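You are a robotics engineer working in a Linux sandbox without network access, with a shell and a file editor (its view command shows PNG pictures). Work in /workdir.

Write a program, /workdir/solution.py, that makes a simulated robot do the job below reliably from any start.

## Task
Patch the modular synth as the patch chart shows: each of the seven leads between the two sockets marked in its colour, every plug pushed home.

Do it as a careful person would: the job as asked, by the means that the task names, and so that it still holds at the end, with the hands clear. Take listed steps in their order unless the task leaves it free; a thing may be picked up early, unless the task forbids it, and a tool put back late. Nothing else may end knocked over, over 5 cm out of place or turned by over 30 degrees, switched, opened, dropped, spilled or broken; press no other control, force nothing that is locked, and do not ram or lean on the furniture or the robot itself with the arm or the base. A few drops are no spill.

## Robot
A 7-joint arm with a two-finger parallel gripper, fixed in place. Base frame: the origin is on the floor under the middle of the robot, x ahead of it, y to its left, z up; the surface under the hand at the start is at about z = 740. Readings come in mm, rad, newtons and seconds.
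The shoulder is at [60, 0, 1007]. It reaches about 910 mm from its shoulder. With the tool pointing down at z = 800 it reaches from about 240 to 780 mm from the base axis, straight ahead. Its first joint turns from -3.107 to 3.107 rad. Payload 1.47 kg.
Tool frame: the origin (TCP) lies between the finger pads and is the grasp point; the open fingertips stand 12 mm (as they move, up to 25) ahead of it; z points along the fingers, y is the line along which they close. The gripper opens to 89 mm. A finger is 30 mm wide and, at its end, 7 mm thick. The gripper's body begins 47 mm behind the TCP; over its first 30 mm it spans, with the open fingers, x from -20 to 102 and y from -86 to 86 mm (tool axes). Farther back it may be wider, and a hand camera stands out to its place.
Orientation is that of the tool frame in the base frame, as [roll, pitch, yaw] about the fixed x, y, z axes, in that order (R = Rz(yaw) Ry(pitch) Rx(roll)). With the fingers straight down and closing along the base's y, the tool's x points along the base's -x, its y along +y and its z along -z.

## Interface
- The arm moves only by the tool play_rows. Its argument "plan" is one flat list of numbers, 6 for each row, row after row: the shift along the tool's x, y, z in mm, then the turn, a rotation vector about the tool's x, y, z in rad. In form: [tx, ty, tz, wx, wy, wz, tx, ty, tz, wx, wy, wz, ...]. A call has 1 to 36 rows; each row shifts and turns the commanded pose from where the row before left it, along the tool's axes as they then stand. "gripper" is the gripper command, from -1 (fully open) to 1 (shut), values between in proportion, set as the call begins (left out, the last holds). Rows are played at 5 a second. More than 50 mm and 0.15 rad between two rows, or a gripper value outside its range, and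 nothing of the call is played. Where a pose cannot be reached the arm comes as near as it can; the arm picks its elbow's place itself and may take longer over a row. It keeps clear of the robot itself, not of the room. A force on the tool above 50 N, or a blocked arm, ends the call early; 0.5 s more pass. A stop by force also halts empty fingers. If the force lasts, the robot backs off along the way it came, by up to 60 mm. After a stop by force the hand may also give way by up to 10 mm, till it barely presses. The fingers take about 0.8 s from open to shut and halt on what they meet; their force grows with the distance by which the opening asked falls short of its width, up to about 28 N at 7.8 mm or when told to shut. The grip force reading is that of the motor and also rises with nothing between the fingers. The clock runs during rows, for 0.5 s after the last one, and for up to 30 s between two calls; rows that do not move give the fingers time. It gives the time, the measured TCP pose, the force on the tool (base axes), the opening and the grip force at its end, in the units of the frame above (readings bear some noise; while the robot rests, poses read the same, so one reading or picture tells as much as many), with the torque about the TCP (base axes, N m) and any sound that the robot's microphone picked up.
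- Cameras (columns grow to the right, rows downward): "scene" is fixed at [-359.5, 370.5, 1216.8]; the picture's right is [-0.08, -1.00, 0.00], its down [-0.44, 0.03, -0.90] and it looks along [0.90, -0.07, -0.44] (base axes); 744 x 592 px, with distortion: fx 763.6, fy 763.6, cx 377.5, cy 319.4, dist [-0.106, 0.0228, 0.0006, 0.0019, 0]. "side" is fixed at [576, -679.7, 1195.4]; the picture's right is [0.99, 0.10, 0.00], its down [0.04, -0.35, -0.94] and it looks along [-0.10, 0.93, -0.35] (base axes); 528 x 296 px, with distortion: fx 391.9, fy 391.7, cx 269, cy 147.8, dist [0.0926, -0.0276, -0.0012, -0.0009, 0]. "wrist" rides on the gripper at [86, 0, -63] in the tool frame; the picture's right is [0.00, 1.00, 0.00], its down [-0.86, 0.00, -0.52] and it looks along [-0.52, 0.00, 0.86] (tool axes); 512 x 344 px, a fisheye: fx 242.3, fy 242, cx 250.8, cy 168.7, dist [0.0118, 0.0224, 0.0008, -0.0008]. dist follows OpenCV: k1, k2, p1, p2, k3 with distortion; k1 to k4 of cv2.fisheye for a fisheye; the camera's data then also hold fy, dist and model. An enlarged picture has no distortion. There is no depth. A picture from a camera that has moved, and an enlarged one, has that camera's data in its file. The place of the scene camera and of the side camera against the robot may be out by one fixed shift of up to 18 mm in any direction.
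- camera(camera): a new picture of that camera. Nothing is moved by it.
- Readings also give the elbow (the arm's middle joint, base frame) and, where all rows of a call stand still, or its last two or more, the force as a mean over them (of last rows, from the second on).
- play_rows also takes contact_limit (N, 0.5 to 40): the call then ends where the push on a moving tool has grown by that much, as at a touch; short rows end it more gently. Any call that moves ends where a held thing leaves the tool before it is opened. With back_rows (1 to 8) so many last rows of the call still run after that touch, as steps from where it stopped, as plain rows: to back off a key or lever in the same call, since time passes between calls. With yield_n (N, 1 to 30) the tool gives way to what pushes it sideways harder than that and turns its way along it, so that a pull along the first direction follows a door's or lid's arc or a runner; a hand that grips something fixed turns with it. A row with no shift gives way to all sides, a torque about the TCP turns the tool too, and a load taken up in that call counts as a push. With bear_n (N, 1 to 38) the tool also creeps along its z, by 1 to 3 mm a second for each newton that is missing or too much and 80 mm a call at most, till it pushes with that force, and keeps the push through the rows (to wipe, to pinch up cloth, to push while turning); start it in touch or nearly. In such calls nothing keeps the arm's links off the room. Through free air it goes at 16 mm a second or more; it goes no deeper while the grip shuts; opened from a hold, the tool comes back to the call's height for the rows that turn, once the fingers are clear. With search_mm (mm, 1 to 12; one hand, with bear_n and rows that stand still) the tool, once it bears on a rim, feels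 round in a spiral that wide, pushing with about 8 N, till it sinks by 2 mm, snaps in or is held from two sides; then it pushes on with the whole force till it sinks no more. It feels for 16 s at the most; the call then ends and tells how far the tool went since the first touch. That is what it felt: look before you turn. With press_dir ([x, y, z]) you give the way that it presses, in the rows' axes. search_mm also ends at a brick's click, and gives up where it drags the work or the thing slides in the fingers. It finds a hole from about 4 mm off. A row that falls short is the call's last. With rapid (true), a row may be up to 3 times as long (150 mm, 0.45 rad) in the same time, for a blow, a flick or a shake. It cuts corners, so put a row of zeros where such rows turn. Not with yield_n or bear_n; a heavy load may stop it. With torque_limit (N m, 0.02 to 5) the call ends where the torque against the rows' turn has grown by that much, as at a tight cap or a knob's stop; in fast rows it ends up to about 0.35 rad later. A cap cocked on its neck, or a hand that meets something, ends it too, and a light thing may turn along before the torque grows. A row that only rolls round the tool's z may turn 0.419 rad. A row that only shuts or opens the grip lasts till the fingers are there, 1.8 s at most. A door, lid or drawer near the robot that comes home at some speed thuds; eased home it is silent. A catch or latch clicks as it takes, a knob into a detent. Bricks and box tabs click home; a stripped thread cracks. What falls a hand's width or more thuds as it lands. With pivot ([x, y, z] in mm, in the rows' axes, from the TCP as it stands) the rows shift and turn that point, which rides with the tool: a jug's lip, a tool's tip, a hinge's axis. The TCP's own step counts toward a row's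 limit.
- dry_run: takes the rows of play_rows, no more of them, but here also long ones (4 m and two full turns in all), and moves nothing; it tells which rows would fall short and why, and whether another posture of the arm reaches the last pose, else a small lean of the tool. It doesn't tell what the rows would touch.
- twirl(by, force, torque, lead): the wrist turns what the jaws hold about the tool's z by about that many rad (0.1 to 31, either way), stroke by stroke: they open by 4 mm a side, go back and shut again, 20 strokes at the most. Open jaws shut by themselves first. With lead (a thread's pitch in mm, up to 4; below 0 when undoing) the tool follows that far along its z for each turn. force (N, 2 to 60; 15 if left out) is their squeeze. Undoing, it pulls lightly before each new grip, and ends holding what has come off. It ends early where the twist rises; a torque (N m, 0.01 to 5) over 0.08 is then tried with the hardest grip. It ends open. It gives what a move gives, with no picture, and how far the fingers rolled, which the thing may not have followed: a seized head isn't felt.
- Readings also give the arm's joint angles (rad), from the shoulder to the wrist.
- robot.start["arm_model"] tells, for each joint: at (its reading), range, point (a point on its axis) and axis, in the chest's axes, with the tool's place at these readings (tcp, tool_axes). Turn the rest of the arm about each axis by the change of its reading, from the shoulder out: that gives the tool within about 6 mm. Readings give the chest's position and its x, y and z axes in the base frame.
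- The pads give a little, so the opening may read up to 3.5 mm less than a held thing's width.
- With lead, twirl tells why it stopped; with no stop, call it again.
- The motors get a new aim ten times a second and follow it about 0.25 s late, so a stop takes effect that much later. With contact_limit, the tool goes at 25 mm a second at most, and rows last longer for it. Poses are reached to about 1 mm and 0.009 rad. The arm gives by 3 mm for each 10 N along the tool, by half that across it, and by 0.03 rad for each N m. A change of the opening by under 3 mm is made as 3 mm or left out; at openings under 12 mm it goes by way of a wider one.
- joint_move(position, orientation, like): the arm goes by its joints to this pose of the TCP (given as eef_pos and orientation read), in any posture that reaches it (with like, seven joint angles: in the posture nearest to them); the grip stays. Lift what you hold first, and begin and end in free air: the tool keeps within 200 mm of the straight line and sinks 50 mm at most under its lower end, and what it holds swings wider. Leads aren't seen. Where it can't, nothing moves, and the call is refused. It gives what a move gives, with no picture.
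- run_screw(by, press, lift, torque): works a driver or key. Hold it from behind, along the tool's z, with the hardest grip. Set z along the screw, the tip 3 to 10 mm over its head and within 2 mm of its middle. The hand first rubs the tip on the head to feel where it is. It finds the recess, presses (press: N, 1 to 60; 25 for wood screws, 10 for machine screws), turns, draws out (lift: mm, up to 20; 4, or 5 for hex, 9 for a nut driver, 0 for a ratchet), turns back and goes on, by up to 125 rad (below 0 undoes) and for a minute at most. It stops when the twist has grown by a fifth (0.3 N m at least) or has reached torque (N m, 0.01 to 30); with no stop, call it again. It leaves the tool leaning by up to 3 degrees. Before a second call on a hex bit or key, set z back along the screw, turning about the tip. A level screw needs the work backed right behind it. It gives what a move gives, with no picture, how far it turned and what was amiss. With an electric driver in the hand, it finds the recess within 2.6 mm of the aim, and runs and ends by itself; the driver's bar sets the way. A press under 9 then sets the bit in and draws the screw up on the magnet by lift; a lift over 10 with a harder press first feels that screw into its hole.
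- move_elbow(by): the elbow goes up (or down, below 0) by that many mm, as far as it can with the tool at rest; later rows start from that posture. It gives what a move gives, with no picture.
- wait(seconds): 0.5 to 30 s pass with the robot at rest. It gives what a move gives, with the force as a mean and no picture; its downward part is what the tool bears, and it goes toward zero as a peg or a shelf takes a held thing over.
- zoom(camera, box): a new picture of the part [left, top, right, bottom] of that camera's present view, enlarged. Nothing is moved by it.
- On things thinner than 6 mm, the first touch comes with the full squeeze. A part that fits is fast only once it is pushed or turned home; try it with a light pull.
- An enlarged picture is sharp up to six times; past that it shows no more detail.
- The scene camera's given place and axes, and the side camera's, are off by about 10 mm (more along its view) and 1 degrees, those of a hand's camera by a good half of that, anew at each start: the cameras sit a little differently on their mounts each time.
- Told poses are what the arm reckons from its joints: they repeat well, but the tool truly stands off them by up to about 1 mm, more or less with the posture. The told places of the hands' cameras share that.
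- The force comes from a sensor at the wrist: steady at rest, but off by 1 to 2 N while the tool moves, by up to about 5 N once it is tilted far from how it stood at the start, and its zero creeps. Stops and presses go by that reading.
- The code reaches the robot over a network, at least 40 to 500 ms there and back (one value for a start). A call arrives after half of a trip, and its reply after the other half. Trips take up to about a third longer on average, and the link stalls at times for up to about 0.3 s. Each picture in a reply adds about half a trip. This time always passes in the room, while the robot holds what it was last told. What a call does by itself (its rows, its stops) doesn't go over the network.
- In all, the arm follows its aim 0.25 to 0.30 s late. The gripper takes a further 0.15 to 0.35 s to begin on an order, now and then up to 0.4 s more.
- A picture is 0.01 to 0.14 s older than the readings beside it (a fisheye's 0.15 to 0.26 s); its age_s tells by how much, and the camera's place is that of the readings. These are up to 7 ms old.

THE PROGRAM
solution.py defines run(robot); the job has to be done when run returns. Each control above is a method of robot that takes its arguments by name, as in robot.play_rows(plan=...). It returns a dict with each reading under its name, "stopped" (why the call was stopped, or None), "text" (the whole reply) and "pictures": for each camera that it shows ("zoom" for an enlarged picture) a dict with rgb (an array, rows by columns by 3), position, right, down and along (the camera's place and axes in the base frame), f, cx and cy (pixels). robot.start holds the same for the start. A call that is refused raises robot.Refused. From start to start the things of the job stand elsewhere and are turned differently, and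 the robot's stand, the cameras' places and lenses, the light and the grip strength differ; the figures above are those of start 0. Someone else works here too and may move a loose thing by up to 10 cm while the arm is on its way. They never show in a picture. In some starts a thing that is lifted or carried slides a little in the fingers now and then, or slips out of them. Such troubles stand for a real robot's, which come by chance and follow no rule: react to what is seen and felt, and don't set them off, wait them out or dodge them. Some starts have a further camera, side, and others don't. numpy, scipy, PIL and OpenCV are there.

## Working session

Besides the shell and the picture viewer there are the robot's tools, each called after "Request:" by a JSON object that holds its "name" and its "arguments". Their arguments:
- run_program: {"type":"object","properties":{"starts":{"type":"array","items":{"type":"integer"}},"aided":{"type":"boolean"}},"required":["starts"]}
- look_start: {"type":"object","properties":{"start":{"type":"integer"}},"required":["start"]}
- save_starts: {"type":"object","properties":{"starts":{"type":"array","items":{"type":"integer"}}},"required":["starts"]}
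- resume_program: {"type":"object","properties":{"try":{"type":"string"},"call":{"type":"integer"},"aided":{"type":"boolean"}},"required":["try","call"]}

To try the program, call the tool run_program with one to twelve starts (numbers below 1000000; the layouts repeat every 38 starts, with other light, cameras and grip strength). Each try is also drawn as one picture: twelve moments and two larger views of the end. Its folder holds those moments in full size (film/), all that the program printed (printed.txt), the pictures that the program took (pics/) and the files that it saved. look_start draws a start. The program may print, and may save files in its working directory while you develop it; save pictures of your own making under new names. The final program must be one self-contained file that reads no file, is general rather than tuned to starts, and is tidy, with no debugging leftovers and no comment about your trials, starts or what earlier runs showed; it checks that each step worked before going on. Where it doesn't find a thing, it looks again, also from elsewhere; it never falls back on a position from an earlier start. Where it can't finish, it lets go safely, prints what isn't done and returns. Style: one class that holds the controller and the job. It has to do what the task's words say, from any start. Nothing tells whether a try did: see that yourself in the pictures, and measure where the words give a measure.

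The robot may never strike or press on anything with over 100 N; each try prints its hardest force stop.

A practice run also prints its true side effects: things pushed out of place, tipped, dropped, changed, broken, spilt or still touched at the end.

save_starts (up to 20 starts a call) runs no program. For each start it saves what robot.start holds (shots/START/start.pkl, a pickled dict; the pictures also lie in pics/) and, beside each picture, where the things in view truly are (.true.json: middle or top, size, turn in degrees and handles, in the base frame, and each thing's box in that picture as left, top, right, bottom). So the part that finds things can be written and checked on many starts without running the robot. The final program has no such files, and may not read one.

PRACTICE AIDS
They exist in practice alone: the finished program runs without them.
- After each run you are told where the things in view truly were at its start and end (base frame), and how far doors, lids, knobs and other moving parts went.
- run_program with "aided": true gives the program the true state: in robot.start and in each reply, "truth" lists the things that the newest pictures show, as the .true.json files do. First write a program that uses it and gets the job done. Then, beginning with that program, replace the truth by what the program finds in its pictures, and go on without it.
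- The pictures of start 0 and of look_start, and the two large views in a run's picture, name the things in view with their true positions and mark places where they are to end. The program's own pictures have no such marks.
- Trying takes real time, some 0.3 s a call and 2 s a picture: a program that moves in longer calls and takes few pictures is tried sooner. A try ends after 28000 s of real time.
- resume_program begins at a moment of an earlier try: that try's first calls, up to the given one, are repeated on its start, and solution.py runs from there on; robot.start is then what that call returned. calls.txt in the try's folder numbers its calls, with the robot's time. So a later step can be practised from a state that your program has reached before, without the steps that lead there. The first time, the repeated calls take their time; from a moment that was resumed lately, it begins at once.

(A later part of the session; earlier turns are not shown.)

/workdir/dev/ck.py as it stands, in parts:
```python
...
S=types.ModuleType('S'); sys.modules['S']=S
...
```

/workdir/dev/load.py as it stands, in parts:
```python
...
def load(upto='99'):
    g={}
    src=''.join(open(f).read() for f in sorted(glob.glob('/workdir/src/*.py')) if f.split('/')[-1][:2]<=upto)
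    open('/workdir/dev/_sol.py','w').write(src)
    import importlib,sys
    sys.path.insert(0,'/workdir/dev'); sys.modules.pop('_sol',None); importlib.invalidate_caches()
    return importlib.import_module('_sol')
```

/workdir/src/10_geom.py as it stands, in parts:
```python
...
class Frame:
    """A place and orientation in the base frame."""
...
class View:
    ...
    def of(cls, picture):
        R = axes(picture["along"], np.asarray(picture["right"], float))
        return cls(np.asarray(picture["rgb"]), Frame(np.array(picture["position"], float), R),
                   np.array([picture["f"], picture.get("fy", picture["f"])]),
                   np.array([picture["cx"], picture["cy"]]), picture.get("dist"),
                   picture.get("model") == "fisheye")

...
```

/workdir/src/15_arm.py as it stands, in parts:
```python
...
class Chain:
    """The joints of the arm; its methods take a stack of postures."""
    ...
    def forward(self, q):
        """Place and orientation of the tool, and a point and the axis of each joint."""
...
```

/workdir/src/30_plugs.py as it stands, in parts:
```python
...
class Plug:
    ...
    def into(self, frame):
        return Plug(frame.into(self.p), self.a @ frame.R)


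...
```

```bash
cd /workdir; cat src/60_job.py src/62_find.py
```

```text
# ---------------------------------------------------------------- the controller and the job

class Failed(Exception):
    """A step did not work."""


class NoWay(Failed):
    """A move was not begun, for want of reach or room."""


class Patcher:
    def __init__(self, robot):
        self.robot = robot
        self.chain = Chain.of(robot.start)
        self.bias = np.zeros(3)
        self.held = None
        self.grip = None
        self.note(robot.start)
        self.wrist = View.of(robot.start["pictures"]["wrist"])
        self.eye = Frame(self.tool.into(self.wrist.frame.p), self.tool.R.T @ self.wrist.frame.R)
        self.mount = np.zeros(6)
        self.room = None
        self.sightings = []
        self.grey = None
        self.patch = {}
        self.hints = {colour: [] for colour in COLOURS}
        self.litter = Litter()
        self.waiting = {}
        self.next_socket = {}
        self.seated = set()
        self.handy = None
        self.random = np.random.default_rng(0)
        self.doubt = 0.0

    # ------------------------------------------------------------ moving

    def note(self, reply):
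        self.reply = reply
        self.tool = Frame(reply["eef_pos"] + self.bias,
                          Rotation.from_euler("xyz", reply["orientation"]).as_matrix())
        self.joints = np.array(reply["joint angles"], float)
        self.force = np.array(reply["wrist_force"], float)
        self.opening = reply["gripper_width"]
        if self.held and self.opening < 2:
            raise Failed("the plug slipped out of the fingers")

    def play(self, rows, opening=None, **options):
        """Play rows; returns why they were stopped, if they were."""
        if opening is not None and abs(opening - self.opening) > 1.5:
            options["gripper"] = float(np.clip(1 - opening / 44.5, -1, 1))
        for first in range(0, len(rows), 36):
            self.note(self.robot.play_rows(plan=np.ravel(rows[first:first + 36]).tolist(), **options))
            if self.reply["stopped"]:
                return self.reply["stopped"]
        return None

    def follow(self, poses, still=0, **options):
        return self.play(rows_along(self.tool, poses) + [np.zeros(6)] * still, **options)

    def spare(self, postures, opening, near=None):
        """The room to spare for hand and links in each of these postures."""
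        places, facings, points, _ = self.chain.forward(postures)
        return self.room.clearance([Frame(*pose) for pose in zip(places, facings)], opening,
                                   link_spheres(points, places), near)

    def stops_along(self, track, opening, near, need):
        """Few postures of a track between which the joints can go straight, or None if it isn't clear."""
        places = self.chain.forward(track)[0]
        ends = self.spare(track[[0, -1]], opening, near)
        stops = [0]
        while stops[-1] < len(track) - 1:
            for k in range(len(track) - 1, stops[-1], -3):
                line = np.linspace(track[stops[-1]], track[k], k - stops[-1] + 1)
                at = self.chain.forward(line)[0]
                off = np.linalg.norm(at[:, None] - places, axis=-1)
                if off.min(1).max() > (25 if self.held else 80) or at[:, 2].min() < at[[0, -1], 2].min() - 25:
                    continue
                if (self.spare(line, opening, near) >= np.minimum((ends + 0.12 * off[:, [0, -1]]).min(1) - 3, need)).all():
                    stops.append(k)
                    break
            else:
                return None
        return track[stops[1:]]

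    def hop(self, pose, posture):
        """Go by the joints to a pose, or by rows where the robot finds no way and a straight one is clear."""
        try:
            self.note(self.robot.joint_move(position=(pose.p - self.bias).tolist(), like=posture.tolist(),
                                            orientation=Rotation.from_matrix(pose.R).as_euler("xyz").tolist()))
        except self.robot.Refused:
            poses = glide(self.tool, pose)
            if np.abs(posture - self.joints).max() > 1.6 or self.room.clearance(poses, self.opening, near=pose.p).min() < 0:
                raise NoWay("the robot finds no way") from None
            self.follow(poses)
        if self.reply["stopped"]:
            raise Failed(self.reply["stopped"])

    def travel(self, goal, opening=None, near=None, tethered=False, like=None):
        """Go through free air to a pose, in an easy posture or in one like a given one."""
        width = max(self.opening, opening or 0)
        like, pull = (self.joints, 0.4 if tethered else 0.08) if like is None else (like, 1.0)
        last, cost = self.chain.postures([goal], like, pull)
        for need, height, bowed in product((18, 8, 0), (0, 50, 100) if tethered else (0, 70, 150, 260), (False, True)):
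            if not np.isfinite(cost[0]):
                break
            stops = self.stops_along(self.chain.sweep(self.joints, last[0], height, bowed), width, near, need)
            if stops is None:
                continue
            with suppress(NoWay):
                for pose, posture in zip([*self.chain.poses(stops[:-1]), goal], stops):
                    self.hop(pose, posture)
                if opening is not None and abs(opening - self.opening) > 1.5:
                    self.play([np.zeros(6)] * 4, opening)
                return
        raise NoWay("there is no clear way")

    # ------------------------------------------------------------ looking

    def eye_pose(self, target, distance, R, slant=0.3):
        """The pose with this orientation whose camera sees the target, past the fingertips."""
        return Frame(target - R @ (self.eye.p + distance * np.array([-np.sin(slant), 0, np.cos(slant)])), R)

    def picture(self, target, radius):
        """An enlarged picture of what lies around a target; the tool's reading is tied to the camera's."""
        told = Frame(self.tool.out(self.eye.p), self.tool.R @ self.eye.R)
        camera = mounted(replace(self.wrist, frame=told), self.mount)
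        size = np.array(camera.rgb.shape[1::-1])
        middle = np.clip(camera.project(target), 20, size - 20)
        half = max(22.0, camera.focal[0] * np.arctan2(radius, np.linalg.norm(target - camera.frame.p)))
        reach = np.minimum([half, 0.7 * half], np.minimum(middle, size - middle))
        box = np.round(np.r_[middle - reach, middle + reach]).astype(int).tolist()
        view = View.of(self.robot.zoom(camera="wrist", box=box)["pictures"]["zoom"])
        R = view.frame.R @ self.eye.R.T
        self.tool = Frame(view.frame.p - R @ self.eye.p, R)
        self.bias = self.tool.p - self.reply["eef_pos"]
        view = mounted(view, self.mount)
        if self.grey is not None:
            view.likes = likenesses(view, self.grey)
        return view

    def view_from(self, pose, target, radius, opening=None):
        self.travel(pose, opening, near=target)
        self.play([np.zeros(6)])
        return self.picture(target, radius)

    def look_at(self, target, distance, radius, unlike=(), opening=None):
        """Look down on a place from an easy pose that is unlike those of some earlier views."""
        outward = np.cross(-UP, unit(target * [1, 1, 0]))[:2]
        poses = [self.eye_pose(target, distance, from_stance(np.r_[outward * lean, camera]))
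                 for camera in stance(self.tool.R)[2] + np.radians(np.arange(0, 360, 30))
                 for lean in (-0.2, 0.0, 0.25, 0.5)]
        postures, cost = self.chain.postures(poses)
        cost[self.spare(postures, max(self.opening, opening or 0), target) < 20] = np.inf
        for k, pose in enumerate(poses):
            eye = pose.out(self.eye.p)
            sight = unit(eye - target)
            cost[k] += (0.15 * np.abs(postures[k] - self.joints).max() + 2 * (1 - sight[2])
                        + 3 * self.room.hides(eye, target + UP * 8)
                        + sum(3 * max(0, 1 - np.linalg.norm(sight - unit(view.frame.p - target)) / 0.45)
                              for view in unlike))
        for k in np.argsort(cost)[:4]:
            if np.isfinite(cost[k]):
                try:
                    view = self.view_from(poses[k], target, radius, opening)
                except Failed:
                    continue
                self.litter.note(view, self.grey)
                return view
        raise Failed("no pose to look from")

    # ------------------------------------------------------------ learning the scene

    def front_pose(self, target, distance, side, lean, slant):
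        """A pose that sees the target from in front of the synth, turned so far to the side."""
        camera = bearing_of(-self.room.synth.R[:, 1]) + np.radians(side)
        return self.eye_pose(target, distance, leaning(camera, np.radians(lean)), slant)

    def sight_synth(self, view, reach):
        """Add the sockets in a view to the sightings, and fit synth and camera to all of these."""
        guess = synth_near(view, self.room.synth, reach)[0]
        found = find_sockets(view, guess, 10)
        if len(found) < 6:
            return False
        sightings = self.sightings + [(unmounted(view, self.mount), found)]
        synth, mount, misfit = fit_synth(sightings, self.room.synth if self.sightings else guess)
        if misfit > 0.12:
            return False
        self.sightings, self.room.synth, self.mount = sightings, synth, mount
        return True

    def find_synth(self):
        """Find the synth in the pictures at hand, then by looking around, and fit it coarsely."""
        pictures = self.robot.start["pictures"]
        views = [View.of(pictures[name]) for name in ("scene", "wrist")]
        for bearing in (None, 0.0, 0.8, -0.8):
            if bearing is not None:
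                self.travel(Frame(450 * heading(bearing) + UP * (TABLE + 380), leaning(bearing + 1.5, 0)))
                views = [View.of(self.robot.camera(camera=name)["pictures"][name]) for name in ("scene", "wrist")]
            for guess in synth_candidates(views, 2):
                self.room = Room(guess, chart_frame(guess, 0, 215, 0), self.chain.points[0])
                try:
                    view = self.view_from(self.front_pose(guess.p, 340, 60, -5, 0.3), guess.p, 240)
                except Failed:
                    continue
                self.sightings = []
                if self.sight_synth(view, 60):
                    self.grey = light_grey(view, self.room.synth)
                    return
        raise Failed("the synth was not found")

    def read_patch(self):
        """Find the chart and read which two sockets each colour joins."""
        self.room.chart = chart_frame(self.room.synth, 0, 215, 0)
        for side, distance in ((15, 420), (0, 400), (-20, 380), (25, 380)):
            target = self.room.chart.p
            try:
                view = self.view_from(self.front_pose(target, distance, side, -42, 0.42), target, 310)
            except Failed:
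                continue
            chart, fit = find_chart(view, self.room.synth)
            if fit > 0.55:
                self.room.chart = chart
                marked = read_chart(view, chart)
                if fit > 0.75 and len(marked) == len(COLOURS) and all(len(pair) == 2 for pair in marked.values()):
                    return marked
        raise Failed("the chart could not be read")

    def calibrate(self):
        """Look at the sockets from above and from poses like those of the work, to learn how the camera sits."""
        for u, distance, side, lean in ((40, 230, 90, 25), (-40, 230, -90, 25), (-90, 170, -30, -30),
                                        (0, 190, 25, -35), (90, 170, 35, -30)):
            target = self.room.synth.out([u, 0, 0])
            with suppress(NoWay):
                view = self.view_from(self.front_pose(target, distance, side, lean, 0.42), target, 0.62 * distance)
                self.sight_synth(view, 30 if len(self.sightings) < 3 else 8)
        if len(self.sightings) < 4:
            raise Failed("the sockets could not be measured")

    # ------------------------------------------------------------ finding loose plugs

    def anchor(self, colour):
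        """The back of the lead's plug that is in a socket already or was laid down to wait, or None."""
        for socket in self.patch[colour]:
            if socket in self.room.plugs:
                return self.room.synth.out(socket_place(socket) + UP * PLUG_BACK)
        return self.waiting.get(colour)

    def is_free(self, colour):
        return self.anchor(colour) is None

    def likely_place(self, colour):
        """Where a plug that was not found is likeliest to be."""
        if self.is_free(colour):
            cells = np.argwhere(self.litter.maps[colour])[:, ::-1]
            return np.r_[self.litter.LOW + self.litter.CELL * np.median(cells, 0), TABLE] if len(cells) else self.room.synth.p
        return self.anchor(colour) - 100 * self.room.synth.R[:, 1] - 60 * UP

    def is_loose(self, colour, plug):
        """Whether a loose plug of this lead could be there."""
        u, v, _ = self.room.synth.into(plug.middle)
        anchor = self.anchor(colour)
        if anchor is not None and not 45 < np.linalg.norm(plug.middle - anchor) < 380:
            return False
        return abs(u) < 480 and abs(v) < 330 and self.room.distance(plug.middle[None], plug.middle)[0] > -2

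    def survey(self, places=((-290, -10), (0, -150), (290, -10)), distance=400):
        """Look over the table and note where each lead's plugs seem to be."""
        seen = {colour: [] for colour in COLOURS}
        for u, v in places:
            try:
                view = self.look_at(self.room.synth.out([u, v, -PANEL_HEIGHT]), distance, 0.72 * distance, opening=GAP)
            except Failed:
                continue
            for colour in COLOURS:
                for level in (TABLE, TABLE + PANEL_HEIGHT):
                    for score, plug in guess_plugs([view], colour, [level + BARREL_RADIUS], [0.0], 6):
                        hidden = self.room.hides(view.frame.p, plug.middle)
                        on_top = self.room.distance(plug.middle[None] - UP * 20, plug.middle)[0] < 10
                        if score > 0.4 and self.is_loose(colour, plug) and not hidden and (level == TABLE or on_top):
                            seen[colour].append((score - 0.2 * (level > TABLE), plug.middle))
        for colour, spots in seen.items():
            self.hints[colour] = []
            for _, place in sorted(spots, key=lambda spot: -spot[0]):
                if all(np.linalg.norm(place - other) > 70 for other in self.hints[colour]):
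                    self.hints[colour].append(place)

    def plugs_near(self, colour, target):
        """The lead's loose plugs around a place, each with the two views that show it."""
        views = [self.look_at(target, 290, 150, opening=GAP)]
        for _ in range(2):
            views.append(self.look_at(target, 270, 140, views, GAP))
            found = []
            for pair in ([views[-1], earlier] for earlier in views[:-1]):
                for score, plug in guess_plugs(pair, colour, TABLE + np.arange(5.5, 90, 7),
                                               np.radians([-75, -50, -25, 0, 25]), 6):
                    if score > 0.45 and self.is_loose(colour, plug):
                        plug, share = fit_plug(pair, colour, plug)
                        if plug.bottom < TABLE + 3:
                            plug, share = fit_plug(pair, colour, plug, resting_on(TABLE, 0.4, plug, 0.1), (1.5, 0.9))
                        if share > 0.6 and score + share > 1.35:
                            found.append((plug, pair))
            if found:
                return found
        return []

    def locate(self, colour):
        """Look for the lead's loose plugs where they were last, then all over the table."""
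        for places in (None, ((0, -120), (-290, -10), (290, -10)), ((-170, 30), (170, 30), (-250, -170), (250, -170))):
            if places:
                self.survey(places)
            for target in self.hints[colour][:3]:
                try:
                    found = self.plugs_near(colour, target)
                except Failed:
                    continue
                if found:
                    self.hints[colour] = [found[0][0].middle]
                    return found
        return []
```

```bash
cd /workdir; cat src/64_take.py
```

```text
    # ------------------------------------------------------------ taking a plug

    def awkwardness(self, poses, opening, near=None):
        """The strain of the easiest posture at each pose; infinite where there is no room."""
        cost = np.full(len(poses), np.inf)
        free = np.flatnonzero(self.room.clearance(poses, opening, near=near) > 1) if poses else []
        if len(free):
            postures, strain = self.chain.postures([poses[k] for k in free])
            cost[free] = np.where(self.spare(postures, opening, near) > 1, strain, np.inf)
        return cost

    def best_grip(self, colour, found):
        """The best plug among those found, with the best grip on it; None if there is no room for any."""
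        options = []
        for plug, views in found:
            later = self.first_spots(colour, self.litter.bends_left(colour, plug))[1].min() * self.is_free(colour)
            grips = fetching_grips(plug)
            poses = [grip.on(plug) for _, grip in grips]
            strains = np.maximum(self.awkwardness(poses, GAP, plug.middle),
                                 self.awkwardness([grip.before(plug) for _, grip in grips], GAP, plug.middle))
            for (cost, grip), pose, strain in zip(grips, poses, strains):
                if strain < 3:
                    cost += strain + 2 * underfoot(views, pose) + 0.3 * (not plug.on_table) + 0.5 * later
                    options.append((cost + self.doubt * self.random.random(), plug, grip))
        return min(options, key=lambda option: option[0])[1:] if options else None

    def nudge(self, goal, tolerance):
        """Correct the tool's pose until it is within a tolerance of a goal close by."""
        for _ in range(3):
            self.follow(glide(self.tool, goal), 2)
            if self.reply["stopped"]:
                raise Failed(self.reply["stopped"])
            if np.linalg.norm(self.tool.out(CORNER) - goal.out(CORNER)) < tolerance:
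                return

    def feel(self, way, length, limit=3.0, step=1.0):
        """Go straight on in small steps; returns whether something was touched."""
        count = int(np.ceil(length / step))
        return bool(self.play([np.r_[way @ self.tool.R * length / count, 0, 0, 0]] * count, contact_limit=limit))

    def shift(self, by, **options):
        return self.follow(glide(self.tool, self.tool.shifted(by)), **options)

    def close_on(self, colour, plug, grip):
        """Close the fingers on a plug, given in the tool frame."""
        self.play([np.zeros(6)] * 2, opening=0)
        self.held, self.grip = Plug(plug.p * [1, 0, 1], unit(plug.a * [1, 0, 1])), grip
        if not 8.5 < self.opening < 12:
            raise Failed(f"the fingers did not close on the {colour} plug's barrel")

    def grasp(self, colour, plug, grip):
        """Take a last look at a plug, feel for what it lies on, and close the fingers on it."""
        view = self.view_from(grip.before(plug), plug.middle, 42, GAP)
        seen, share = fit_plug([view], colour, plug, near_to(plug, view.frame.p, 1.0, 0.04), (5.0, 2.5, 1.2))
        if share < 0.45 or np.linalg.norm(seen.middle - plug.middle) > 7:
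            raise Failed(f"the {colour} plug is not where it was")
        plug = seen if seen.on_table == plug.on_table else Plug(seen.p * [1, 1, 0] + plug.p * UP, plug.a)
        pose, down = grip.on(plug), -UP if plug.on_table else grip.down(plug)
        self.nudge(pose.shifted(-16 * down), 1.5)
        self.shift(pose.p - 6 * down - self.tool.p)
        touched = self.feel(down, 9 if plug.on_table else 6, step=1.2)
        if (pose.p - self.tool.p) @ down > 3.2:
            raise Failed(f"the fingers met something beside the {colour} plug")
        if touched:
            self.shift(-0.7 * down)
        self.close_on(colour, plug.into(pose), grip)

    def release(self):
        """Open the fingers and draw them back."""
        self.play([np.zeros(6)] * 3, opening=GAP)
        self.held = None
        self.follow(glide(self.tool, self.tool.shifted(UP * 16))
                    + glide(self.tool.shifted(UP * 16), self.tool.shifted(UP * 40 - 30 * self.tool.R[:, 2])))

    def holding_at(self, place, R):
        return Frame(place - R @ self.held.middle, R)

    def handy_spots(self, colour):
        """Ways for a plug to lie before the synth, and how hard it is to swivel the hand around it there."""
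        synth = self.room.synth
        sign, u, v, angle = (ticks.ravel() for ticks in np.meshgrid(
            [1, -1], np.arange(-270, 271, 30), [-95, -115, -140, -165], np.radians([-10, 10, 30, 50])))
        p = synth.out(np.column_stack([u, v, 0 * angle + BARREL_RADIUS - PANEL_HEIGHT]))
        a = np.column_stack([sign * np.cos(angle), np.sin(angle), 0 * angle]) @ synth.R.T
        if self.handy is None:
            self.handy = np.max([self.awkwardness([grip.on(Plug(*spot)) for spot in zip(p, a)], GAP + 12)
                                 for grip in (PLUGGING, Grip(np.radians(80), 1, 25))], 0)
        along, across = (ticks.reshape(-1, 1, 1) for ticks in np.mgrid[-25:61:4, -24:25:4])
        weights = np.exp(-((along - 12) / 32) ** 2 - (across / 22) ** 2)[..., 0]
        litter = (self.litter.at(p - along * a + across * np.cross(UP, a), colour) * weights).sum(0) / weights.sum()
        return Plug(p, a), self.handy + 25 * litter + self.doubt * self.random.random(len(p))

    def opening_move(self, colour, left):
        """For a free lead that bends left or right: its first socket, and where its other plug is to wait.

        Standing, the cord then bends by itself toward the other socket and the waiting plug.
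        """
        way = -1 if left else 1
        socket = max(self.patch[colour], key=lambda end: (way * end[1], end[0]))
        return socket, np.array([socket_place(socket)[0] - 120 * way, -190, BARREL_RADIUS - PANEL_HEIGHT])

    def first_spots(self, colour, left):
        """The handy spots, and what speaks against each for the first plug of a lead."""
        spots, costs = self.handy_spots(colour)
        socket, landing = self.opening_move(colour, left)
        local = spots.into(self.room.synth)
        cord = local.p - PLUG_BACK * local.a - landing
        return spots, np.minimum(9, costs + np.abs(cord[:, 0] * (-1 if left else 1) - TRAIL + 30) / 70
                                 + 2 * (1 - (unit(cord) * local.a).sum(1)))

    def tethered_spots(self, colour):
        """The handy spots, and what speaks against each for a plug whose lead is laid out or plugged in."""
        spots, costs = self.handy_spots(colour)
        cord = spots.p - PLUG_BACK * spots.a - self.anchor(colour)
        length = np.linalg.norm(cord, axis=-1)
        place = self.room.synth.out(socket_place(self.next_socket[colour]))
        return spots, (costs + np.linalg.norm(spots.p - place, axis=-1) / 400 + np.maximum(0, 130 - length) / 40
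                       + np.maximum(0, length - TETHER + 25) / 15
                       + 1.5 * np.maximum(0, -(unit(cord) * spots.a).sum(-1)))

    def spot_among(self, spots, costs, pull):
        """The best spot for the held plug, and the posture from which the hand can swivel there."""
        order = np.argsort(costs)[:40]
        best = [Plug(spots.p[k], spots.a[k]) for k in order]
        first, strain = self.chain.postures([self.laying(spot) for spot in best], self.joints, pull)
        costs = costs[order] + strain + 9 * (self.spare(first, GAP) < 1)
        if self.grip.side > 0:
            postures = first
            for poses in zip(*[swivel(self.grip, spot)[::-3][::-1] for spot in best]):
                postures, reached = self.chain.solve(*stacked(poses), postures, 6)
                costs = costs + 9 * (~reached | (self.spare(postures, GAP) < 1))
            costs = costs + self.chain.strain(postures)[0]
        return best[costs.argmin()], first[costs.argmin()]

    def laying(self, spot):
        return replace(self.grip, roll=0.0).on(spot)

    def hoist(self):
        """Lift the whole lead by the held plug, and take it around the synth to its front."""
        synth, R = self.room.synth, leaning(stance(self.tool.R)[2], 0)
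        above = self.tool.out(self.held.middle) * [1, 1, 0]
        above = above * np.clip(np.linalg.norm(above), 270, 620) / np.linalg.norm(above) + UP * (TABLE + HANGING)
        self.travel(self.holding_at(above, R), near=self.tool.p)
        u, v, w = synth.into(above)
        if v > -90 and abs(u) > 150:
            self.travel(self.holding_at(synth.out([np.sign(u) * max(abs(u), 250), -130, w]), R))

    def lay_out(self, colour, left):
        """Lay a free lead's other plug where it is to wait, and draw the held one on toward a handy spot."""
        self.next_socket[colour], landing = self.opening_move(colour, left)
        spot, posture = self.spot_among(*self.first_spots(colour, left), 0.05)
        self.hoist()
        drop = self.room.synth.out(landing + [0, 35, 0])
        R = self.laying(Plug(spot.p, unit((spot.back - drop) * [1, 1, 0]))).R
        for share, height in ((0, HANGING), (0.08, HANGING - 120), (0.55, 110)):
            with suppress(NoWay):
                self.travel(self.holding_at(drop + share * (spot.back - drop) + UP * height, R),
                            tethered=share > 0, like=posture)
        self.waiting[colour] = self.room.synth.out(landing)
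        return spot, posture

    def lay_down(self, colour):
        """Set the held plug down on a handy spot before the synth."""
        left = self.litter.bends_left(colour, self.held.out_of(self.tool))
        self.shift(self.grip.before(self.held.out_of(self.tool)).p - self.grip.on(self.held.out_of(self.tool)).p)
        if self.is_free(colour):
            spot, posture = self.lay_out(colour, left)
        else:
            spot, posture = self.spot_among(*self.tethered_spots(colour), 0.3)
            self.shift(UP * max(0, TABLE + 125 - self.tool.p[2]))
            self.travel(self.laying(spot).shifted(UP * 90), tethered=True, like=posture)
        self.travel(self.laying(spot).shifted(UP * 25), tethered=True, like=posture)
        self.hints[colour] = [spot.middle]
        self.follow(glide(self.tool, self.laying(spot).shifted(UP * 6)))
        self.feel(-UP, 9, step=1.5)
        return spot

    def between_fingers(self, colour, plug):
        """Where a plug lies between the open fingers, whose tips are at the table."""
        view = self.picture(plug.middle, 32)
        guess = seek_plug(view, colour, plug)
        plug, share = fit_plug([view], colour, guess, resting_on(plug.bottom, 0.4, plug, 0.06), (2.5, 1.5, 0.7, 0.5))
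        if share < 0.45:
            raise Failed(f"the {colour} plug left the fingers")
        return plug

    def regrip(self, colour, spot):
        """Swivel the hand, its fingers barely open so that the cord cannot turn the plug, and close it again."""
        self.shift(UP * 1.5)
        off = self.tool.p - self.laying(spot).p
        self.held = None
        self.play([np.zeros(6)] * 3, opening=CAGE)
        laid = Plug(spot.p + off - 1.5 * UP, spot.a)
        slid = (self.between_fingers(colour, laid).middle - laid.middle) @ spot.a
        grip = replace(self.grip, along=self.grip.along + slid)
        self.follow([pose.shifted(off + slid * spot.a) for pose in swivel(grip, spot)], 2)
        for _ in range(3):
            if self.feel(-UP, 4.5, step=0.9):
                self.shift(UP * 0.7, still=2)
            wanted = PLUGGING.held(self.tool)
            plug = self.between_fingers(colour, Plug(wanted.p, spot.a))
            error = (plug.middle - wanted.middle) @ spot.a
            if abs(error) < 2:
                break
            self.shift(error * spot.a + UP * 1.5, still=2)
        straight = unit(plug.a @ self.tool.R * [1, 0, 1])
        self.close_on(colour, Plug(self.tool.into(plug.middle) + straight * BARREL_LENGTH / 2, straight), PLUGGING)
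        self.check_held(colour)

    def tug(self, colour, target):
        """Take a lead by its cord, near a plug that the fingers cannot get at, and draw it out before the synth."""
        synth, anchor, views = self.room.synth, self.anchor(colour), []
        for _ in range(3):
            views.append(self.look_at(target, 300, 170, views, GAP))
        options = []
        for point, way in zip(*cord_points(views, colour)):
            tips = point * [1, 1, 0] + UP * max(point[2] - 8, TABLE + 1)
            for camera, roll in product(bearing_of(way) + np.array([0, np.pi]), (0, -0.25, 0.25)):
                R = turn(heading(camera) * roll) @ leaning(camera, 0)
                pose = Frame(tips - R[:, 2] * CORNER[2], R)
                cost = np.linalg.norm(point - target) / 60 + 2 * abs(roll) + self.doubt * self.random.random()
                if anchor is None or np.linalg.norm(point - anchor) > 70:
                    options.append((cost, point, pose.shifted(UP * max(0, TABLE + 1 - lowest_corner(pose)))))
        costs = [cost for cost, _, _ in options] + self.awkwardness([pose for _, _, pose in options], GAP + 8, target)
        if not np.isfinite(costs).any():
            raise Failed(f"the {colour} lead cannot be reached")
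        _, point, pose = options[costs.argmin()]
        self.travel(pose.shifted(-70 * pose.R[:, 2]), GAP, near=point)
        self.nudge(pose.shifted(-12 * pose.R[:, 2]), 2.0)
        self.feel(pose.R[:, 2], 13, step=1.5)
        self.play([np.zeros(6)] * 2, opening=0)
        local = synth.into(point)
        if anchor is None:
            goal = [np.clip(local[0], -200, 200), -170]
            self.travel(self.tool.shifted(UP * 240), near=point)
            self.travel(self.tool.shifted(synth.out([*goal, 0]) - synth.out([*local[:2], 0])), tethered=True)
        else:
            root = synth.into(anchor)[:2]
            span = np.clip(np.linalg.norm(local[:2] - root), 150, 200)
            goal = root + span * unit(unit(local[:2] - root) + [0, -2.0])
            self.shift(UP * max(15, 45 - local[2]), contact_limit=4)
            self.shift(synth.out([*goal, 0]) - synth.out([*local[:2], 0]), contact_limit=4)
        if synth.into(self.tool.p)[1] < CASE_V[0] - 55:
            self.shift(UP * (TABLE + 18 - lowest_corner(self.tool)), contact_limit=4)
        self.hints[colour] = [self.tool.p * [1, 1, 0] + UP * TABLE]
        self.release()

    def take(self, colour):
        """Get a plug of this lead into the grip for plugging."""
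        for _ in range(4):
            found = self.locate(colour)
            choice = self.best_grip(colour, found)
            if choice is None:
                self.tug(colour, found[0][0].back if found else self.likely_place(colour))
                continue
            self.grasp(colour, *choice)
            spot = self.lay_down(colour)
            if self.grip.side > 0:
                return self.regrip(colour, spot)
            self.release()
        raise Failed(f"the {colour} plug could not be taken")

    def check_held(self, colour):
        """See where the front of the held plug is now; the pads hide the rest."""
        guess = self.held.out_of(self.tool)
        view = self.picture(guess.p, 20)
        plug, share = fit_plug([view], colour, guess, near_to(guess, view.frame.p, 0.12, 0.006),
                               (3.5, 1.2, 0.6), whole=False)
        if share > 0.55:
            self.held = plug.into(self.tool)
```

```bash
cd /workdir; cat src/66_plug.py src/68_main.py; cat dev/rec.py dev/e6.py dev/e9.py dev/mk.py dev/show.sh dev/ed.py dev/ck.py dev/pic.py
```

```text
    # ------------------------------------------------------------ plugging in

    def presenting(self, tip, camera):
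        """The pose in which the held plug stands upright with its tip at a place."""
        R = leaning(camera, -PLUGGING.angle)
        R = turn(np.cross(R @ self.held.a, -UP)) @ R
        return Frame(tip - R @ self.held.tip, R)

    def pushing(self, shoulder):
        """The pose, as the hand stands, with the fingertips' ends just behind the barrel of a standing plug."""
        return Frame(shoulder + UP * (BARREL_LENGTH + 4) - self.tool.R @ LEDGE, self.tool.R)

    def camera_for(self, socket):
        """The camera's heading that leaves most room, and is easiest, for plugging into a socket."""
        place = self.room.synth.out(socket_place(socket))
        sides = np.radians([0, -12, 12, -25, 25, -40, 40, -55, 55])
        cameras = bearing_of(-self.room.synth.R[:, 1]) + sides
        poses = [self.presenting(place - UP * (DETENT - 4), camera) for camera in cameras]
        room = self.room.clearance(poses, 18)
        postures, cost = self.chain.postures(poses, self.joints, 0.3)
        straight_wrist = np.exp(-(postures[:, 5] / 0.35) ** 2)
        cost += 0.6 * np.abs(sides) + np.maximum(0, 3 - room) + 1.2 * straight_wrist + 0.5 * np.abs(postures[:, 2])
        return cameras[cost.argmin()]

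    def bring(self, colour, socket, camera):
        """Take the held plug to above a socket; a lead's second plug draws the loop behind the sockets."""
        synth, anchor = self.room.synth, self.anchor(colour)
        self.shift(UP * 60 + 25 * unit(anchor - self.tool.p))
        u, v, _ = socket_place(socket)
        middle = u if colour in self.waiting else (synth.into(anchor)[0] + u) / 2
        entries = [self.presenting(synth.out([middle, ahead, height]), camera)
                   for ahead, height in ((-110, 55), (-70, 70), (-30, 85))]
        way = [pose for pose, strain in zip(entries, self.awkwardness(entries, GAP)) if strain < 1.2][:1]
        if colour not in self.waiting:
            way += [self.presenting(synth.out([middle, ahead, height]), camera)
                    for ahead, height in ((0, 130), (60, 110), (60, 70))]
        for pose in way:
            with suppress(NoWay):
                self.travel(pose, tethered=True)
        self.travel(self.presenting(synth.out([u, v, 48]), camera), tethered=True)
        self.play([np.zeros(6)])

    def socket_in(self, view, socket, reach):
        """Where a socket is, by the bare sockets that a close view shows around it."""
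        synth = self.room.synth
        near = [other for other in SOCKETS if abs(other[1] - socket[1]) <= 2 and other not in self.room.plugs]
        found = find_sockets(view, synth, reach, near)
        if not found:
            raise Failed("no socket is seen")
        places, pixels = synth.out([socket_place(other) for other in found]), np.array(list(found.values()))
        scale = view.frame.into(places)[:, 2:] / view.focal

        def misfits(shift):
            return np.r_[softened(((view.project(places + shift) - pixels) * scale).ravel() / 0.07),
                         shift / [reach, reach, 1.0]]

        shift = optimize.least_squares(misfits, np.zeros(3)).x
        return synth.out(socket_place(socket)) + shift, found

    def aim(self, colour, socket, reach):
        """Look at the held plug and the socket under it; returns where the socket is."""
        place, found = self.socket_in(self.picture(self.room.synth.out(socket_place(socket)), 62), socket, reach)
        self.check_held(colour)
        return place

    def depth_in(self, place):
        return place[2] - self.tool.out(self.held.tip)[2]

    def set_in(self, colour, socket, camera):
        """Set the held plug into a socket down to the detent, pecking where the hole is likeliest."""
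        place = self.aim(colour, socket, 15)
        self.nudge(self.presenting(place + UP * 9, camera), 2.0)
        place = self.aim(colour, socket, 5)
        along, across = np.meshgrid(np.arange(-6, 6.1, 0.25), np.arange(-3, 3.1, 0.25))
        holes = place + along[..., None] * heading(camera) + across[..., None] * heading(camera + np.pi / 2)
        belief = (1 + (along / 2.0) ** 2 + (across / 0.8) ** 2) ** -2
        for _ in range(12):
            best = np.unravel_index(cv2.GaussianBlur(belief, (0, 0), 2.5).argmax(), belief.shape)
            self.nudge(self.presenting(holes[best] + UP * 2.5, camera), 0.5)
            self.feel(-UP, 6.5)
            if self.depth_in(place) > 0.8:
                self.feel(-UP, DETENT + 6 - self.depth_in(place), 12)
            if self.depth_in(place) > 5:
                return place
            missed = np.linalg.norm((holes - self.tool.out(self.held.tip))[..., :2], axis=-1)
            belief *= 1 - 0.9 * np.exp(-missed ** 4)
            self.shift(UP * (self.depth_in(place) + 3.5))
        raise Failed(f"the {colour} plug did not find its socket")

    def push_home(self, place, depth):
        """Take a standing plug behind its barrel and push until it is down; returns whether it is."""
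        self.held = None
        self.play([np.zeros(6)] * 3, opening=NARROW)
        self.nudge(self.pushing(place + UP * (PIN_LENGTH - depth)), 0.6)
        self.play([np.zeros(6)] * 2, opening=0)
        rock = np.r_[unit(self.tool.R[:, 0] * [1, 1, 0]) @ self.tool.R, 0, 0, 0]
        for force, rocks in ((14, 0), (22, 0), (30, 0), (38, 0), (38, 1)):
            rows = np.outer([1, 1, -1, -1, -1, -1, 1, 1] if rocks else [0] * 6, 1.3 * rock)
            self.play(rows, bear_n=force, yield_n=6, press_dir=(-UP @ self.tool.R).tolist())
            home = self.tool.out(LEDGE)[2] < place[2] + BARREL_LENGTH + 3
            if home:
                break
        home = home and 5 < self.opening < 8.5
        self.shift(UP * 0.3 * max(0, self.force[2]))
        self.play([np.zeros(6)] * 3, opening=NARROW)
        self.shift(70 * unit(UP - self.tool.R[:, 2]))
        return home

    def plug_in(self, colour):
        """Put the next plug of a lead into its socket."""
        self.take(colour)
        socket = self.next_socket[colour]
        camera = self.camera_for(socket)
        self.bring(colour, socket, camera)
        place = self.set_in(colour, socket, camera)
        self.room.plugs += (socket,)
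        self.next_socket[colour], = set(self.patch[colour]) - {socket}
        if colour in self.waiting:
            self.hints[colour] = [self.waiting.pop(colour)]
        if self.push_home(place, np.clip(self.depth_in(place), DETENT, PIN_LENGTH)):
            self.seated.add(socket)

    # ------------------------------------------------------------ the whole job

    def prepare(self):
        self.find_synth()
        self.patch = self.read_patch()
        self.calibrate()
        self.survey()

    def let_go(self, colour):
        """After a step has failed: put down what is held, and lift the open hand clear."""
        if self.held and self.opening > 8:
            with suppress(Failed):
                self.lay_down(colour)
        self.held = None
        self.hints[colour].insert(0, self.tool.out(CORNER) * [1, 1, 0] + UP * TABLE)
        self.waiting.pop(colour, None)
        self.release()

    def patch_lead(self, colour, failures):
        """Plug in what is loose of a lead, until so many steps have failed."""
        self.doubt = 0.0
        while failures and not set(self.patch[colour]) <= set(self.room.plugs):
            try:
                self.plug_in(colour)
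                self.doubt = 0.0
            except Failed as trouble:
                print(f"{colour} lead: {trouble}")
                self.let_go(colour)
                self.doubt += 0.5
                failures -= 1
import pickle, time, sys, os, traceback
np.set_printoptions(precision=2, suppress=True, linewidth=200)
LOG=open('log.txt','a',buffering=1)
def log(*a): print(*a,file=LOG)
class Rec:
    """dev proxy: logs calls"""
    def __init__(s, robot, n=0):
        s._r=robot; s.start=robot.start; s.Refused=robot.Refused; s.n=n; s.t0=time.time(); s.truth=robot.start.get('truth'); s.t=robot.start.get('t',0); s.maxf=0
    def __getattr__(s, name):
        f=getattr(s._r,name)
        def call(**k):
            s.n+=1
            try: r=f(**k)
            except s.Refused as e: log(f'   [{s.n}] {name} REFUSED',str(e)[:150]); raise
            if r.get('truth') is not None and r.get('pictures'): s.truth=r['truth']
            o={a:(np.round(b,2).tolist() if isinstance(b,(list,float)) else b) for a,b in k.items() if a not in('plan','like','orientation','position','press_dir')}
            if 'eef_pos' in r:
                s.t=r['t']
                log(f"   [{s.n} t={r['t']}] {name} {len(k.get('plan',[]))//6} {o or ''} p={r['eef_pos']} F={r['wrist_force']} w={r['gripper_width']} q={np.round(r['joint angles'],1).tolist()}", r.get('heard',''), (r['stopped'] or '')[:70], r.get('fell short',''))
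            else:
                log(f"   [{s.n}] {name} {o}")
                if name=='zoom' and k['camera']=='wrist' and J[0] is not None and DISC:
                    j=J[0]; v=View.of(r['pictures']['zoom']); R=v.frame.R@j.eye.R.T; p=v.frame.p-R@j.eye.p
                    log('   disc base',p-j.tool.p,'cam',v.frame.p-j.tool.out(j.eye.p),'rot(mrad)',1000*turn_between(j.tool.R,R),'z',j.tool.R[:,2],'x',j.tool.R[:,0])
            return r
        return call
def fmt(x):
    if isinstance(x,Plug): return f'Plug({x.p},{x.a})'
    if isinstance(x,Grip): return f'Grip({np.degrees(x.angle):.0f},{x.side},{x.along:.0f},{np.degrees(x.roll):.0f})'
    if isinstance(x,View): return 'V'
    if isinstance(x,Frame): return f'F({x.p})'
    if isinstance(x,(list,tuple)): return '['+','.join(fmt(y) for y in x[:4])+']'
    if isinstance(x,dict): return str(list(x))
    if isinstance(x,(float,np.floating)): return f'{x:.2f}'
    return str(x)
J=[None]; DISC=False
def checkpoint(tag):
    j=J[0]; d={k:v for k,v in j.__dict__.items() if k not in('robot','reply','random')}
    d['sightings']=[(replace(v,rgb=v.rgb[:,:,:0],likes=None),f) for v,f in d['sightings']]
    d['litter']={c:np.packbits(m) for c,m in j.litter.maps.items()}
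    def plain(x):
        if hasattr(x,'__dataclass_fields__'): return ('@',type(x).__name__,{k:plain(v) for k,v in x.__dict__.items()})
        if isinstance(x,dict): return {k:plain(v) for k,v in x.items()}
        if isinstance(x,(list,tuple)): return type(x)(plain(y) for y in x)
        return x
    os.makedirs('ck',exist_ok=True); pickle.dump(plain(d),open(f'ck_{j.robot.n}.pkl','wb')); log(f'CK {j.robot.n} {tag}')
def restore(robot,tr,n):
    def back(x):
        if isinstance(x,tuple) and len(x)==3 and isinstance(x[0],str) and x[0]=='@': return globals()[x[1]](**{k:back(v) for k,v in x[2].items()})
        if isinstance(x,dict): return {k:back(v) for k,v in x.items()}
        if isinstance(x,(list,tuple)): return type(x)(back(y) for y in x)
        return x
    j=Patcher.__new__(Patcher); j.__dict__=back(pickle.load(open(f'/workdir/runs/{tr}/ck_{n}.pkl','rb')))
    L=Litter()
    for c,m in j.litter.items(): L.maps[c]=np.unpackbits(m)[:L.maps[c].size].reshape(L.maps[c].shape).astype(bool)
    j.litter=L; j.robot=Rec(robot,n); j.reply=robot.start
    j.__dict__.setdefault('bias',np.zeros(3)); j.random=np.random.default_rng(1); j.__dict__.setdefault('doubt',0.0)
    if j.grip==PLUGGING: j.grip=PLUGGING
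    J[0]=j; return j
SNAP=set()
def snap(tag,cams=('scene',)):
    j=J[0]
    for cam in cams:
        try:
            v=View.of(J[1]['pictures'][cam]); c=v.project(j.room.synth.out([0,-50,40])); s=v.focal[0]*270/np.linalg.norm(j.room.synth.p-v.frame.p)
            H,W=v.rgb.shape[:2]
            r=j.robot.zoom(camera=cam,box=[int(max(0,c[0]-s)),int(max(0,c[1]-.8*s)),int(min(W,c[0]+s)),int(min(H,c[1]+.8*s))])
            cv2.imwrite(f'd_{j.robot.n:04d}_{tag}.jpg',r['pictures']['zoom']['rgb'][...,::-1])
        except Exception as e: log('snap failed',e)
def trace(owner,names):
    for name in names:
        def wrap(f,name=name):
            def g(*a,**k):
                args=a[1:] if owner is Patcher else a
                if owner is Patcher: log(f'> {name}',*map(fmt,args))
                try: r=f(*a,**k)
                except Failed as e: log(f'! {name} Failed: {e}'); raise
                j=J[0]
                if r is not None or name in('check_held',): log(f'< {name}',fmt(r),*(['held',fmt(j.held)] if name in('aim','check_held') else []))
                if name in SNAP: snap(name)
                return r
            return g
        if owner is Patcher: setattr(Patcher,name,wrap(getattr(Patcher,name)))
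        else: globals()[name]=wrap(globals()[name])
trace(Patcher,'find_synth read_patch calibrate survey locate plugs_near grasp release hoist lay_down between_fingers regrip close_on spot_among lay_out tug let_go best_grip take check_held bring aim socket_in set_in push_home plug_in camera_for sight_synth'.split())
trace(None,['fit_plug'])
def near(tag,point,r=70):
    j=J[0]; v=View.of(J[1]['pictures']['scene']); c=v.project(point); s=max(45,v.focal[0]*r/np.linalg.norm(point-v.frame.p))
    H,W=v.rgb.shape[:2]
    a=j.robot.zoom(camera='scene',box=[int(max(0,c[0]-s)),int(max(0,c[1]-.8*s)),int(min(W,c[0]+s)),int(min(H,c[1]+.8*s))])['pictures']['zoom']['rgb']
    cv2.imwrite(f'n_{j.robot.n:04d}_{tag}.jpg',a[...,::-1])
def here(robot,tr,ck,n,start):
    j=restore(robot,tr,ck); j.robot.n=n; J.append(pickle.load(open(f'/workdir/shots/{start}/start.pkl','rb')))
    j.note(j.robot.wait(seconds=0.5)); return j
def run(robot):
    j=Patcher(Rec(robot)); J[0]=j; J.append(robot.start)
    SNAP.update('regrip bring push_home tug let_go'.split())
    try:
        j.prepare(); checkpoint('prepared')
        for colour in lead_order(j.patch)[:3]:
            j.patch_lead(colour,2); print(colour,[s in j.seated for s in j.patch[colour]],j.robot.t); checkpoint(colour)
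            if not set(j.patch[colour])<=set(j.room.plugs): break
    except Exception as e: print(repr(e)); log(traceback.format_exc())
def run(robot):
    j=here(robot,'023_start1',32,78,1)
    j.held=Plug(np.array([-2.35,0.26,37.28]),unit([.5,0,.86]))
    for h in (48,60,80,110):
        goal=j.presenting(j.room.synth.out(socket_place((1,0))+[0,0,h]),-2.36)
        q,c=j.chain.postures([goal],j.joints,0.4); print(h,q,c,j.spare(q,10))
        print(j.robot.dry_run(plan=np.ravel(rows_along(j.tool,glide(j.tool,goal))).tolist())['text'][:200])
        for like in ({'like':q[0].tolist()},{}):
            try:
                j.note(j.robot.joint_move(position=goal.p.tolist(),orientation=Rotation.from_matrix(goal.R).as_euler('xyz').tolist(),**like)); print('ok',list(like),j.joints); return
            except robot.Refused as e: print('refused',list(like),str(e)[:80])
import sys,glob
src=''.join(open(f).read() for f in sorted(glob.glob('/workdir/src/*.py')))
for n in sys.argv[1:]: src+='\n\n'+open(f'/workdir/dev/{n}.py').read()
compile(src,'solution.py','exec'); open('/workdir/solution.py','w').write(src); print(len(src.splitlines()),'lines')
#!/bin/bash
# show.sh RUN [from] [n]
grep -v -e "zoom {" -e "^ *File" -e '\^\^' /workdir/runs/$1/log.txt | sed -e "s/play_rows/r/; s/'contact_limit'/lim/; s/stopped in row \([0-9]*\).*/STOP\1/; s/  */ /g; s/'gripper'/g/; s/'bear_n'/bear/; s/, 'yield_n': 1//; s/, / /g" | { if [ -z "$Q" ]; then sed -e 's/ q=\[[^]]*\]//'; else cat; fi; } | cut -c1-160 | tail -n +${2:-1} | head -${3:-200}
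def sub(p,a,b):
    p='/workdir/'+p; s=open(p).read(); assert s.count(a)==1,(p,a,s.count(a)); open(p,'w').write(s.replace(a,b))
def between(p,a,b,new):
    p='/workdir/'+p; s=open(p).read(); i=s.index(a); k=s.index(b,i+1) if b else len(s); open(p,'w').write(s[:i]+new+s[k:])
import sys,json,re,numpy as np,cv2,glob,pickle,types,os
sys.path.insert(0,'/workdir/dev')
S=types.ModuleType('S'); sys.modules['S']=S
exec(''.join(open(f).read() for f in sorted(glob.glob('/workdir/src/*.py'))),S.__dict__)
np.set_printoptions(precision=2,suppress=True,linewidth=200)
def job(tr,n):
    def back(x):
        if isinstance(x,tuple) and len(x)==3 and isinstance(x[0],str) and x[0]=='@': return getattr(S,x[1])(**{k:back(v) for k,v in x[2].items()})
        if isinstance(x,dict): return {k:back(v) for k,v in x.items()}
        if isinstance(x,(list,tuple)): return type(x)(back(y) for y in x)
        return x
    j=S.Patcher.__new__(S.Patcher); j.__dict__=back(pickle.load(open(f'/workdir/runs/{tr}/ck_{n}.pkl','rb')))
    L=S.Litter()
    for c,m in j.litter.items(): L.maps[c]=np.unpackbits(m)[:L.maps[c].size].reshape(L.maps[c].shape).astype(bool)
    j.litter=L; return j
def view(j,run,n):
    d=json.load(open(f'/workdir/runs/{run}/pics/{n:03d}_zoom.json')); d['rgb']=cv2.imread(f'/workdir/runs/{run}/pics/{n:03d}_zoom.png')[...,::-1].copy()
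    v=S.mounted(S.View.of(d),j.mount); v.likes=S.likenesses(v,j.grey); return v
"""pic(run, n): the zoom picture of logged call n"""
import re,glob
def pics(run):
    ns=[int(m.group(1)) for m in re.finditer(r'\[(\d+)\] zoom',open(f'/workdir/runs/{run}/log.txt').read())]
    fs=sorted(glob.glob(f'/workdir/runs/{run}/pics/*_zoom.png'),key=lambda f:int(f.split('/')[-1].split('_')[0]))
    return ns,fs
def before(run,pattern,k=1):
    """zoom pictures taken last before each log line that matches"""
    ns,fs=pics(run); out=[]; i=-1
    for line in open(f'/workdir/runs/{run}/log.txt'):
        if re.search(r'\[\d+\] zoom',line): i+=1
        if re.search(pattern,line): out+=fs[max(0,i-k+1):i+1]
    return out
if __name__=='__main__':
    import sys; print(' '.join(f for run in sys.argv[3:] for f in before(run,sys.argv[1],int(sys.argv[2]))))
```

View /workdir/start0/pics/000_scene.png

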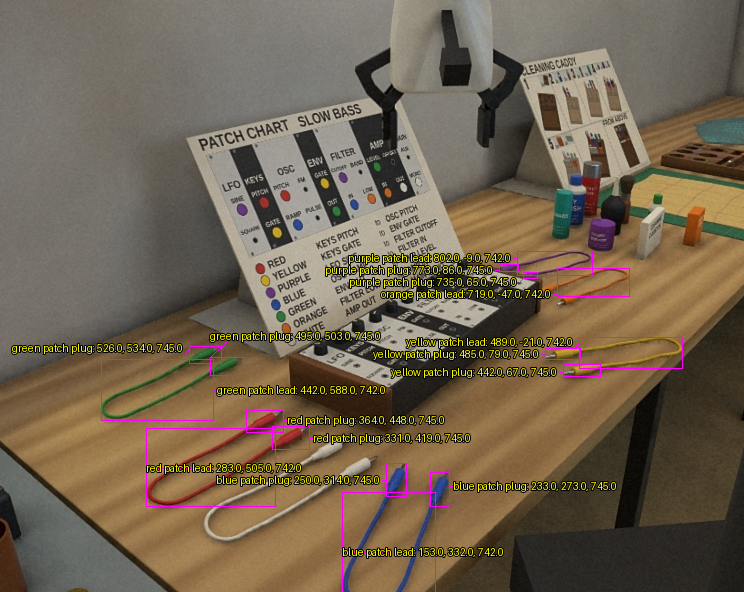

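```bash
cd /workdir/dev; cat data.py load.py t_kin.py | head -120; ls ../shots | tr '\n' ' '; ls ../runs | tr '\n' ' '; python3 - <<'E'
from ck import *
st=pickle.load(open('/workdir/shots/0/start.pkl','rb'))
ch=S.Chain.of(st)
q=np.array([[0,0.3,0,2.0,0,1.0,0]])
p,R,pts,sp=ch.forward(q); print(p,R[0]); print(pts[0]); print(sp[0]); print(Rz:=S.Frame(p[0],R[0]).into(pts[0]))
print(ch.limits)
E
```

```text
import pickle,numpy as np,sys
sys.path.insert(0,'/workdir/dev')
from load import load
S=load()
STARTS=(1,5,8,9,12,13,16,19,22,23,27)
def get(s):
    d=pickle.load(open(f'/workdir/runs/013_start{s}/data.pkl','rb'))
    d['views']=[(tag,S.View(v['rgb'],S.Frame(v['p'],v['R']),v['focal'],v['centre']),tr,S.Frame(*tl)) for tag,v,tr,tl in d['views']]
    d['synth']=S.Frame(*d['synth']); d['chart']=S.Frame(*d['chart'])
    return d
import glob
def load(upto='99'):
    g={}
    src=''.join(open(f).read() for f in sorted(glob.glob('/workdir/src/*.py')) if f.split('/')[-1][:2]<=upto)
    open('/workdir/dev/_sol.py','w').write(src)
    import importlib,sys
    sys.path.insert(0,'/workdir/dev'); sys.modules.pop('_sol',None); importlib.invalidate_caches()
    return importlib.import_module('_sol')
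import sys,pickle,json,time; sys.path.insert(0,'dev'); sys.dont_write_bytecode=True
from load import load; S=load(); import numpy as np
np.set_printoptions(precision=2, suppress=True, linewidth=200)
C=pickle.load(open('dev/coarse.pkl','rb'))
for s in (0,1,9,12,21,26):
    d=pickle.load(open(f'shots/{s}/start.pkl','rb')); ch=S.Chain.of(d); syn=S.Frame(*C[s])
    front=S.bearing_of(-syn.R[:,1])
    print('start',s)
    for sock in ((1,0),(1,4),(0,9)):
      for lean in (-30,-15,0):
        poses=[S.Frame(syn.out(S.socket_place(sock))+S.UP*45,S.leaning(front+np.radians(a),np.radians(lean))) for a in (-45,-30,-15,0,15,30,45)]
        t=time.time(); q,st=ch.postures(poses); print(sock,lean,st,q[3],round(time.time()-t,3))
    for sgn in (1,-1):
        poses=[S.Frame(syn.out([u,-110,-26]),S.leaning(S.bearing_of(syn.R[:,0]*sgn),np.radians(60))) for u in (-250,-150,-50,50,150,250)]
        q,st=ch.postures(poses); print('stage',sgn,st,q[3])
0 1 10 11 12 13 14 15 16 17 18 19 2 20 21 22 23 24 25 26 27 3 4 5 6 7 8 9 003_start0 004_start0 005_start0 006_start0 007_start0 008_start0 009_start0 010_start0 011_start0 012_start0 012_start1 012_start12 012_start9 013_start1 013_start12 013_start13 013_start16 013_start19 013_start22 013_start23 013_start24 013_start27 013_start5 013_start8 013_start9 014_start0 015_start0 016_start0 017_start0 018_start0 019_start0 020_start0 020_start1 020_start5 020_start8 021_start0 022_start0 022_start1 022_start5 022_start8 023_start0 023_start1 023_start5 023_start8 024_start1 025_start0 025_start1 025_start5 025_start8 026_start0 026_start1 026_start5 026_start8 027_start0 027_start1 027_start5 027_start8 [[539.8   -0.07 845.4 ]] [[ 0.99 -0.   -0.16]
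 [-0.   -1.   -0.  ]
 [-0.16  0.   -0.99]]
[[  59.8    -0.1  1007.1 ]
 [  59.8    -0.1  1007.1 ]
 [ 146.4    -0.15 1287.04]
 [ 196.53   -0.15 1271.49]
 [ 503.61   -0.12 1101.11]
 [ 503.61   -0.12 1101.11]
 [ 563.38   -0.11  993.33]]
[[ 0.    0.    1.  ]
 [-0.    1.    0.  ]
 [ 0.3   0.    0.96]
 [ 0.    1.    0.  ]
 [ 0.75 -0.   -0.67]
 [ 0.    1.   -0.  ]
 [-0.16 -0.   -0.99]]
[[-499.5     0.04  -83.98]
 [-499.5     0.04  -83.98]
 [-458.13    0.1  -374.07]
 [-406.18    0.1  -366.62]
 [ -76.07    0.06 -246.8 ]
 [ -76.07    0.06 -246.8 ]
 [  -0.04    0.04 -149.8 ]]
[[-3.05  3.05]
 [-2.02  2.06]
 [-3.05  3.05]
 [-0.05  3.16]
 [-3.05  3.05]
 [-1.66  3.11]
 [-3.05  3.05]]
```

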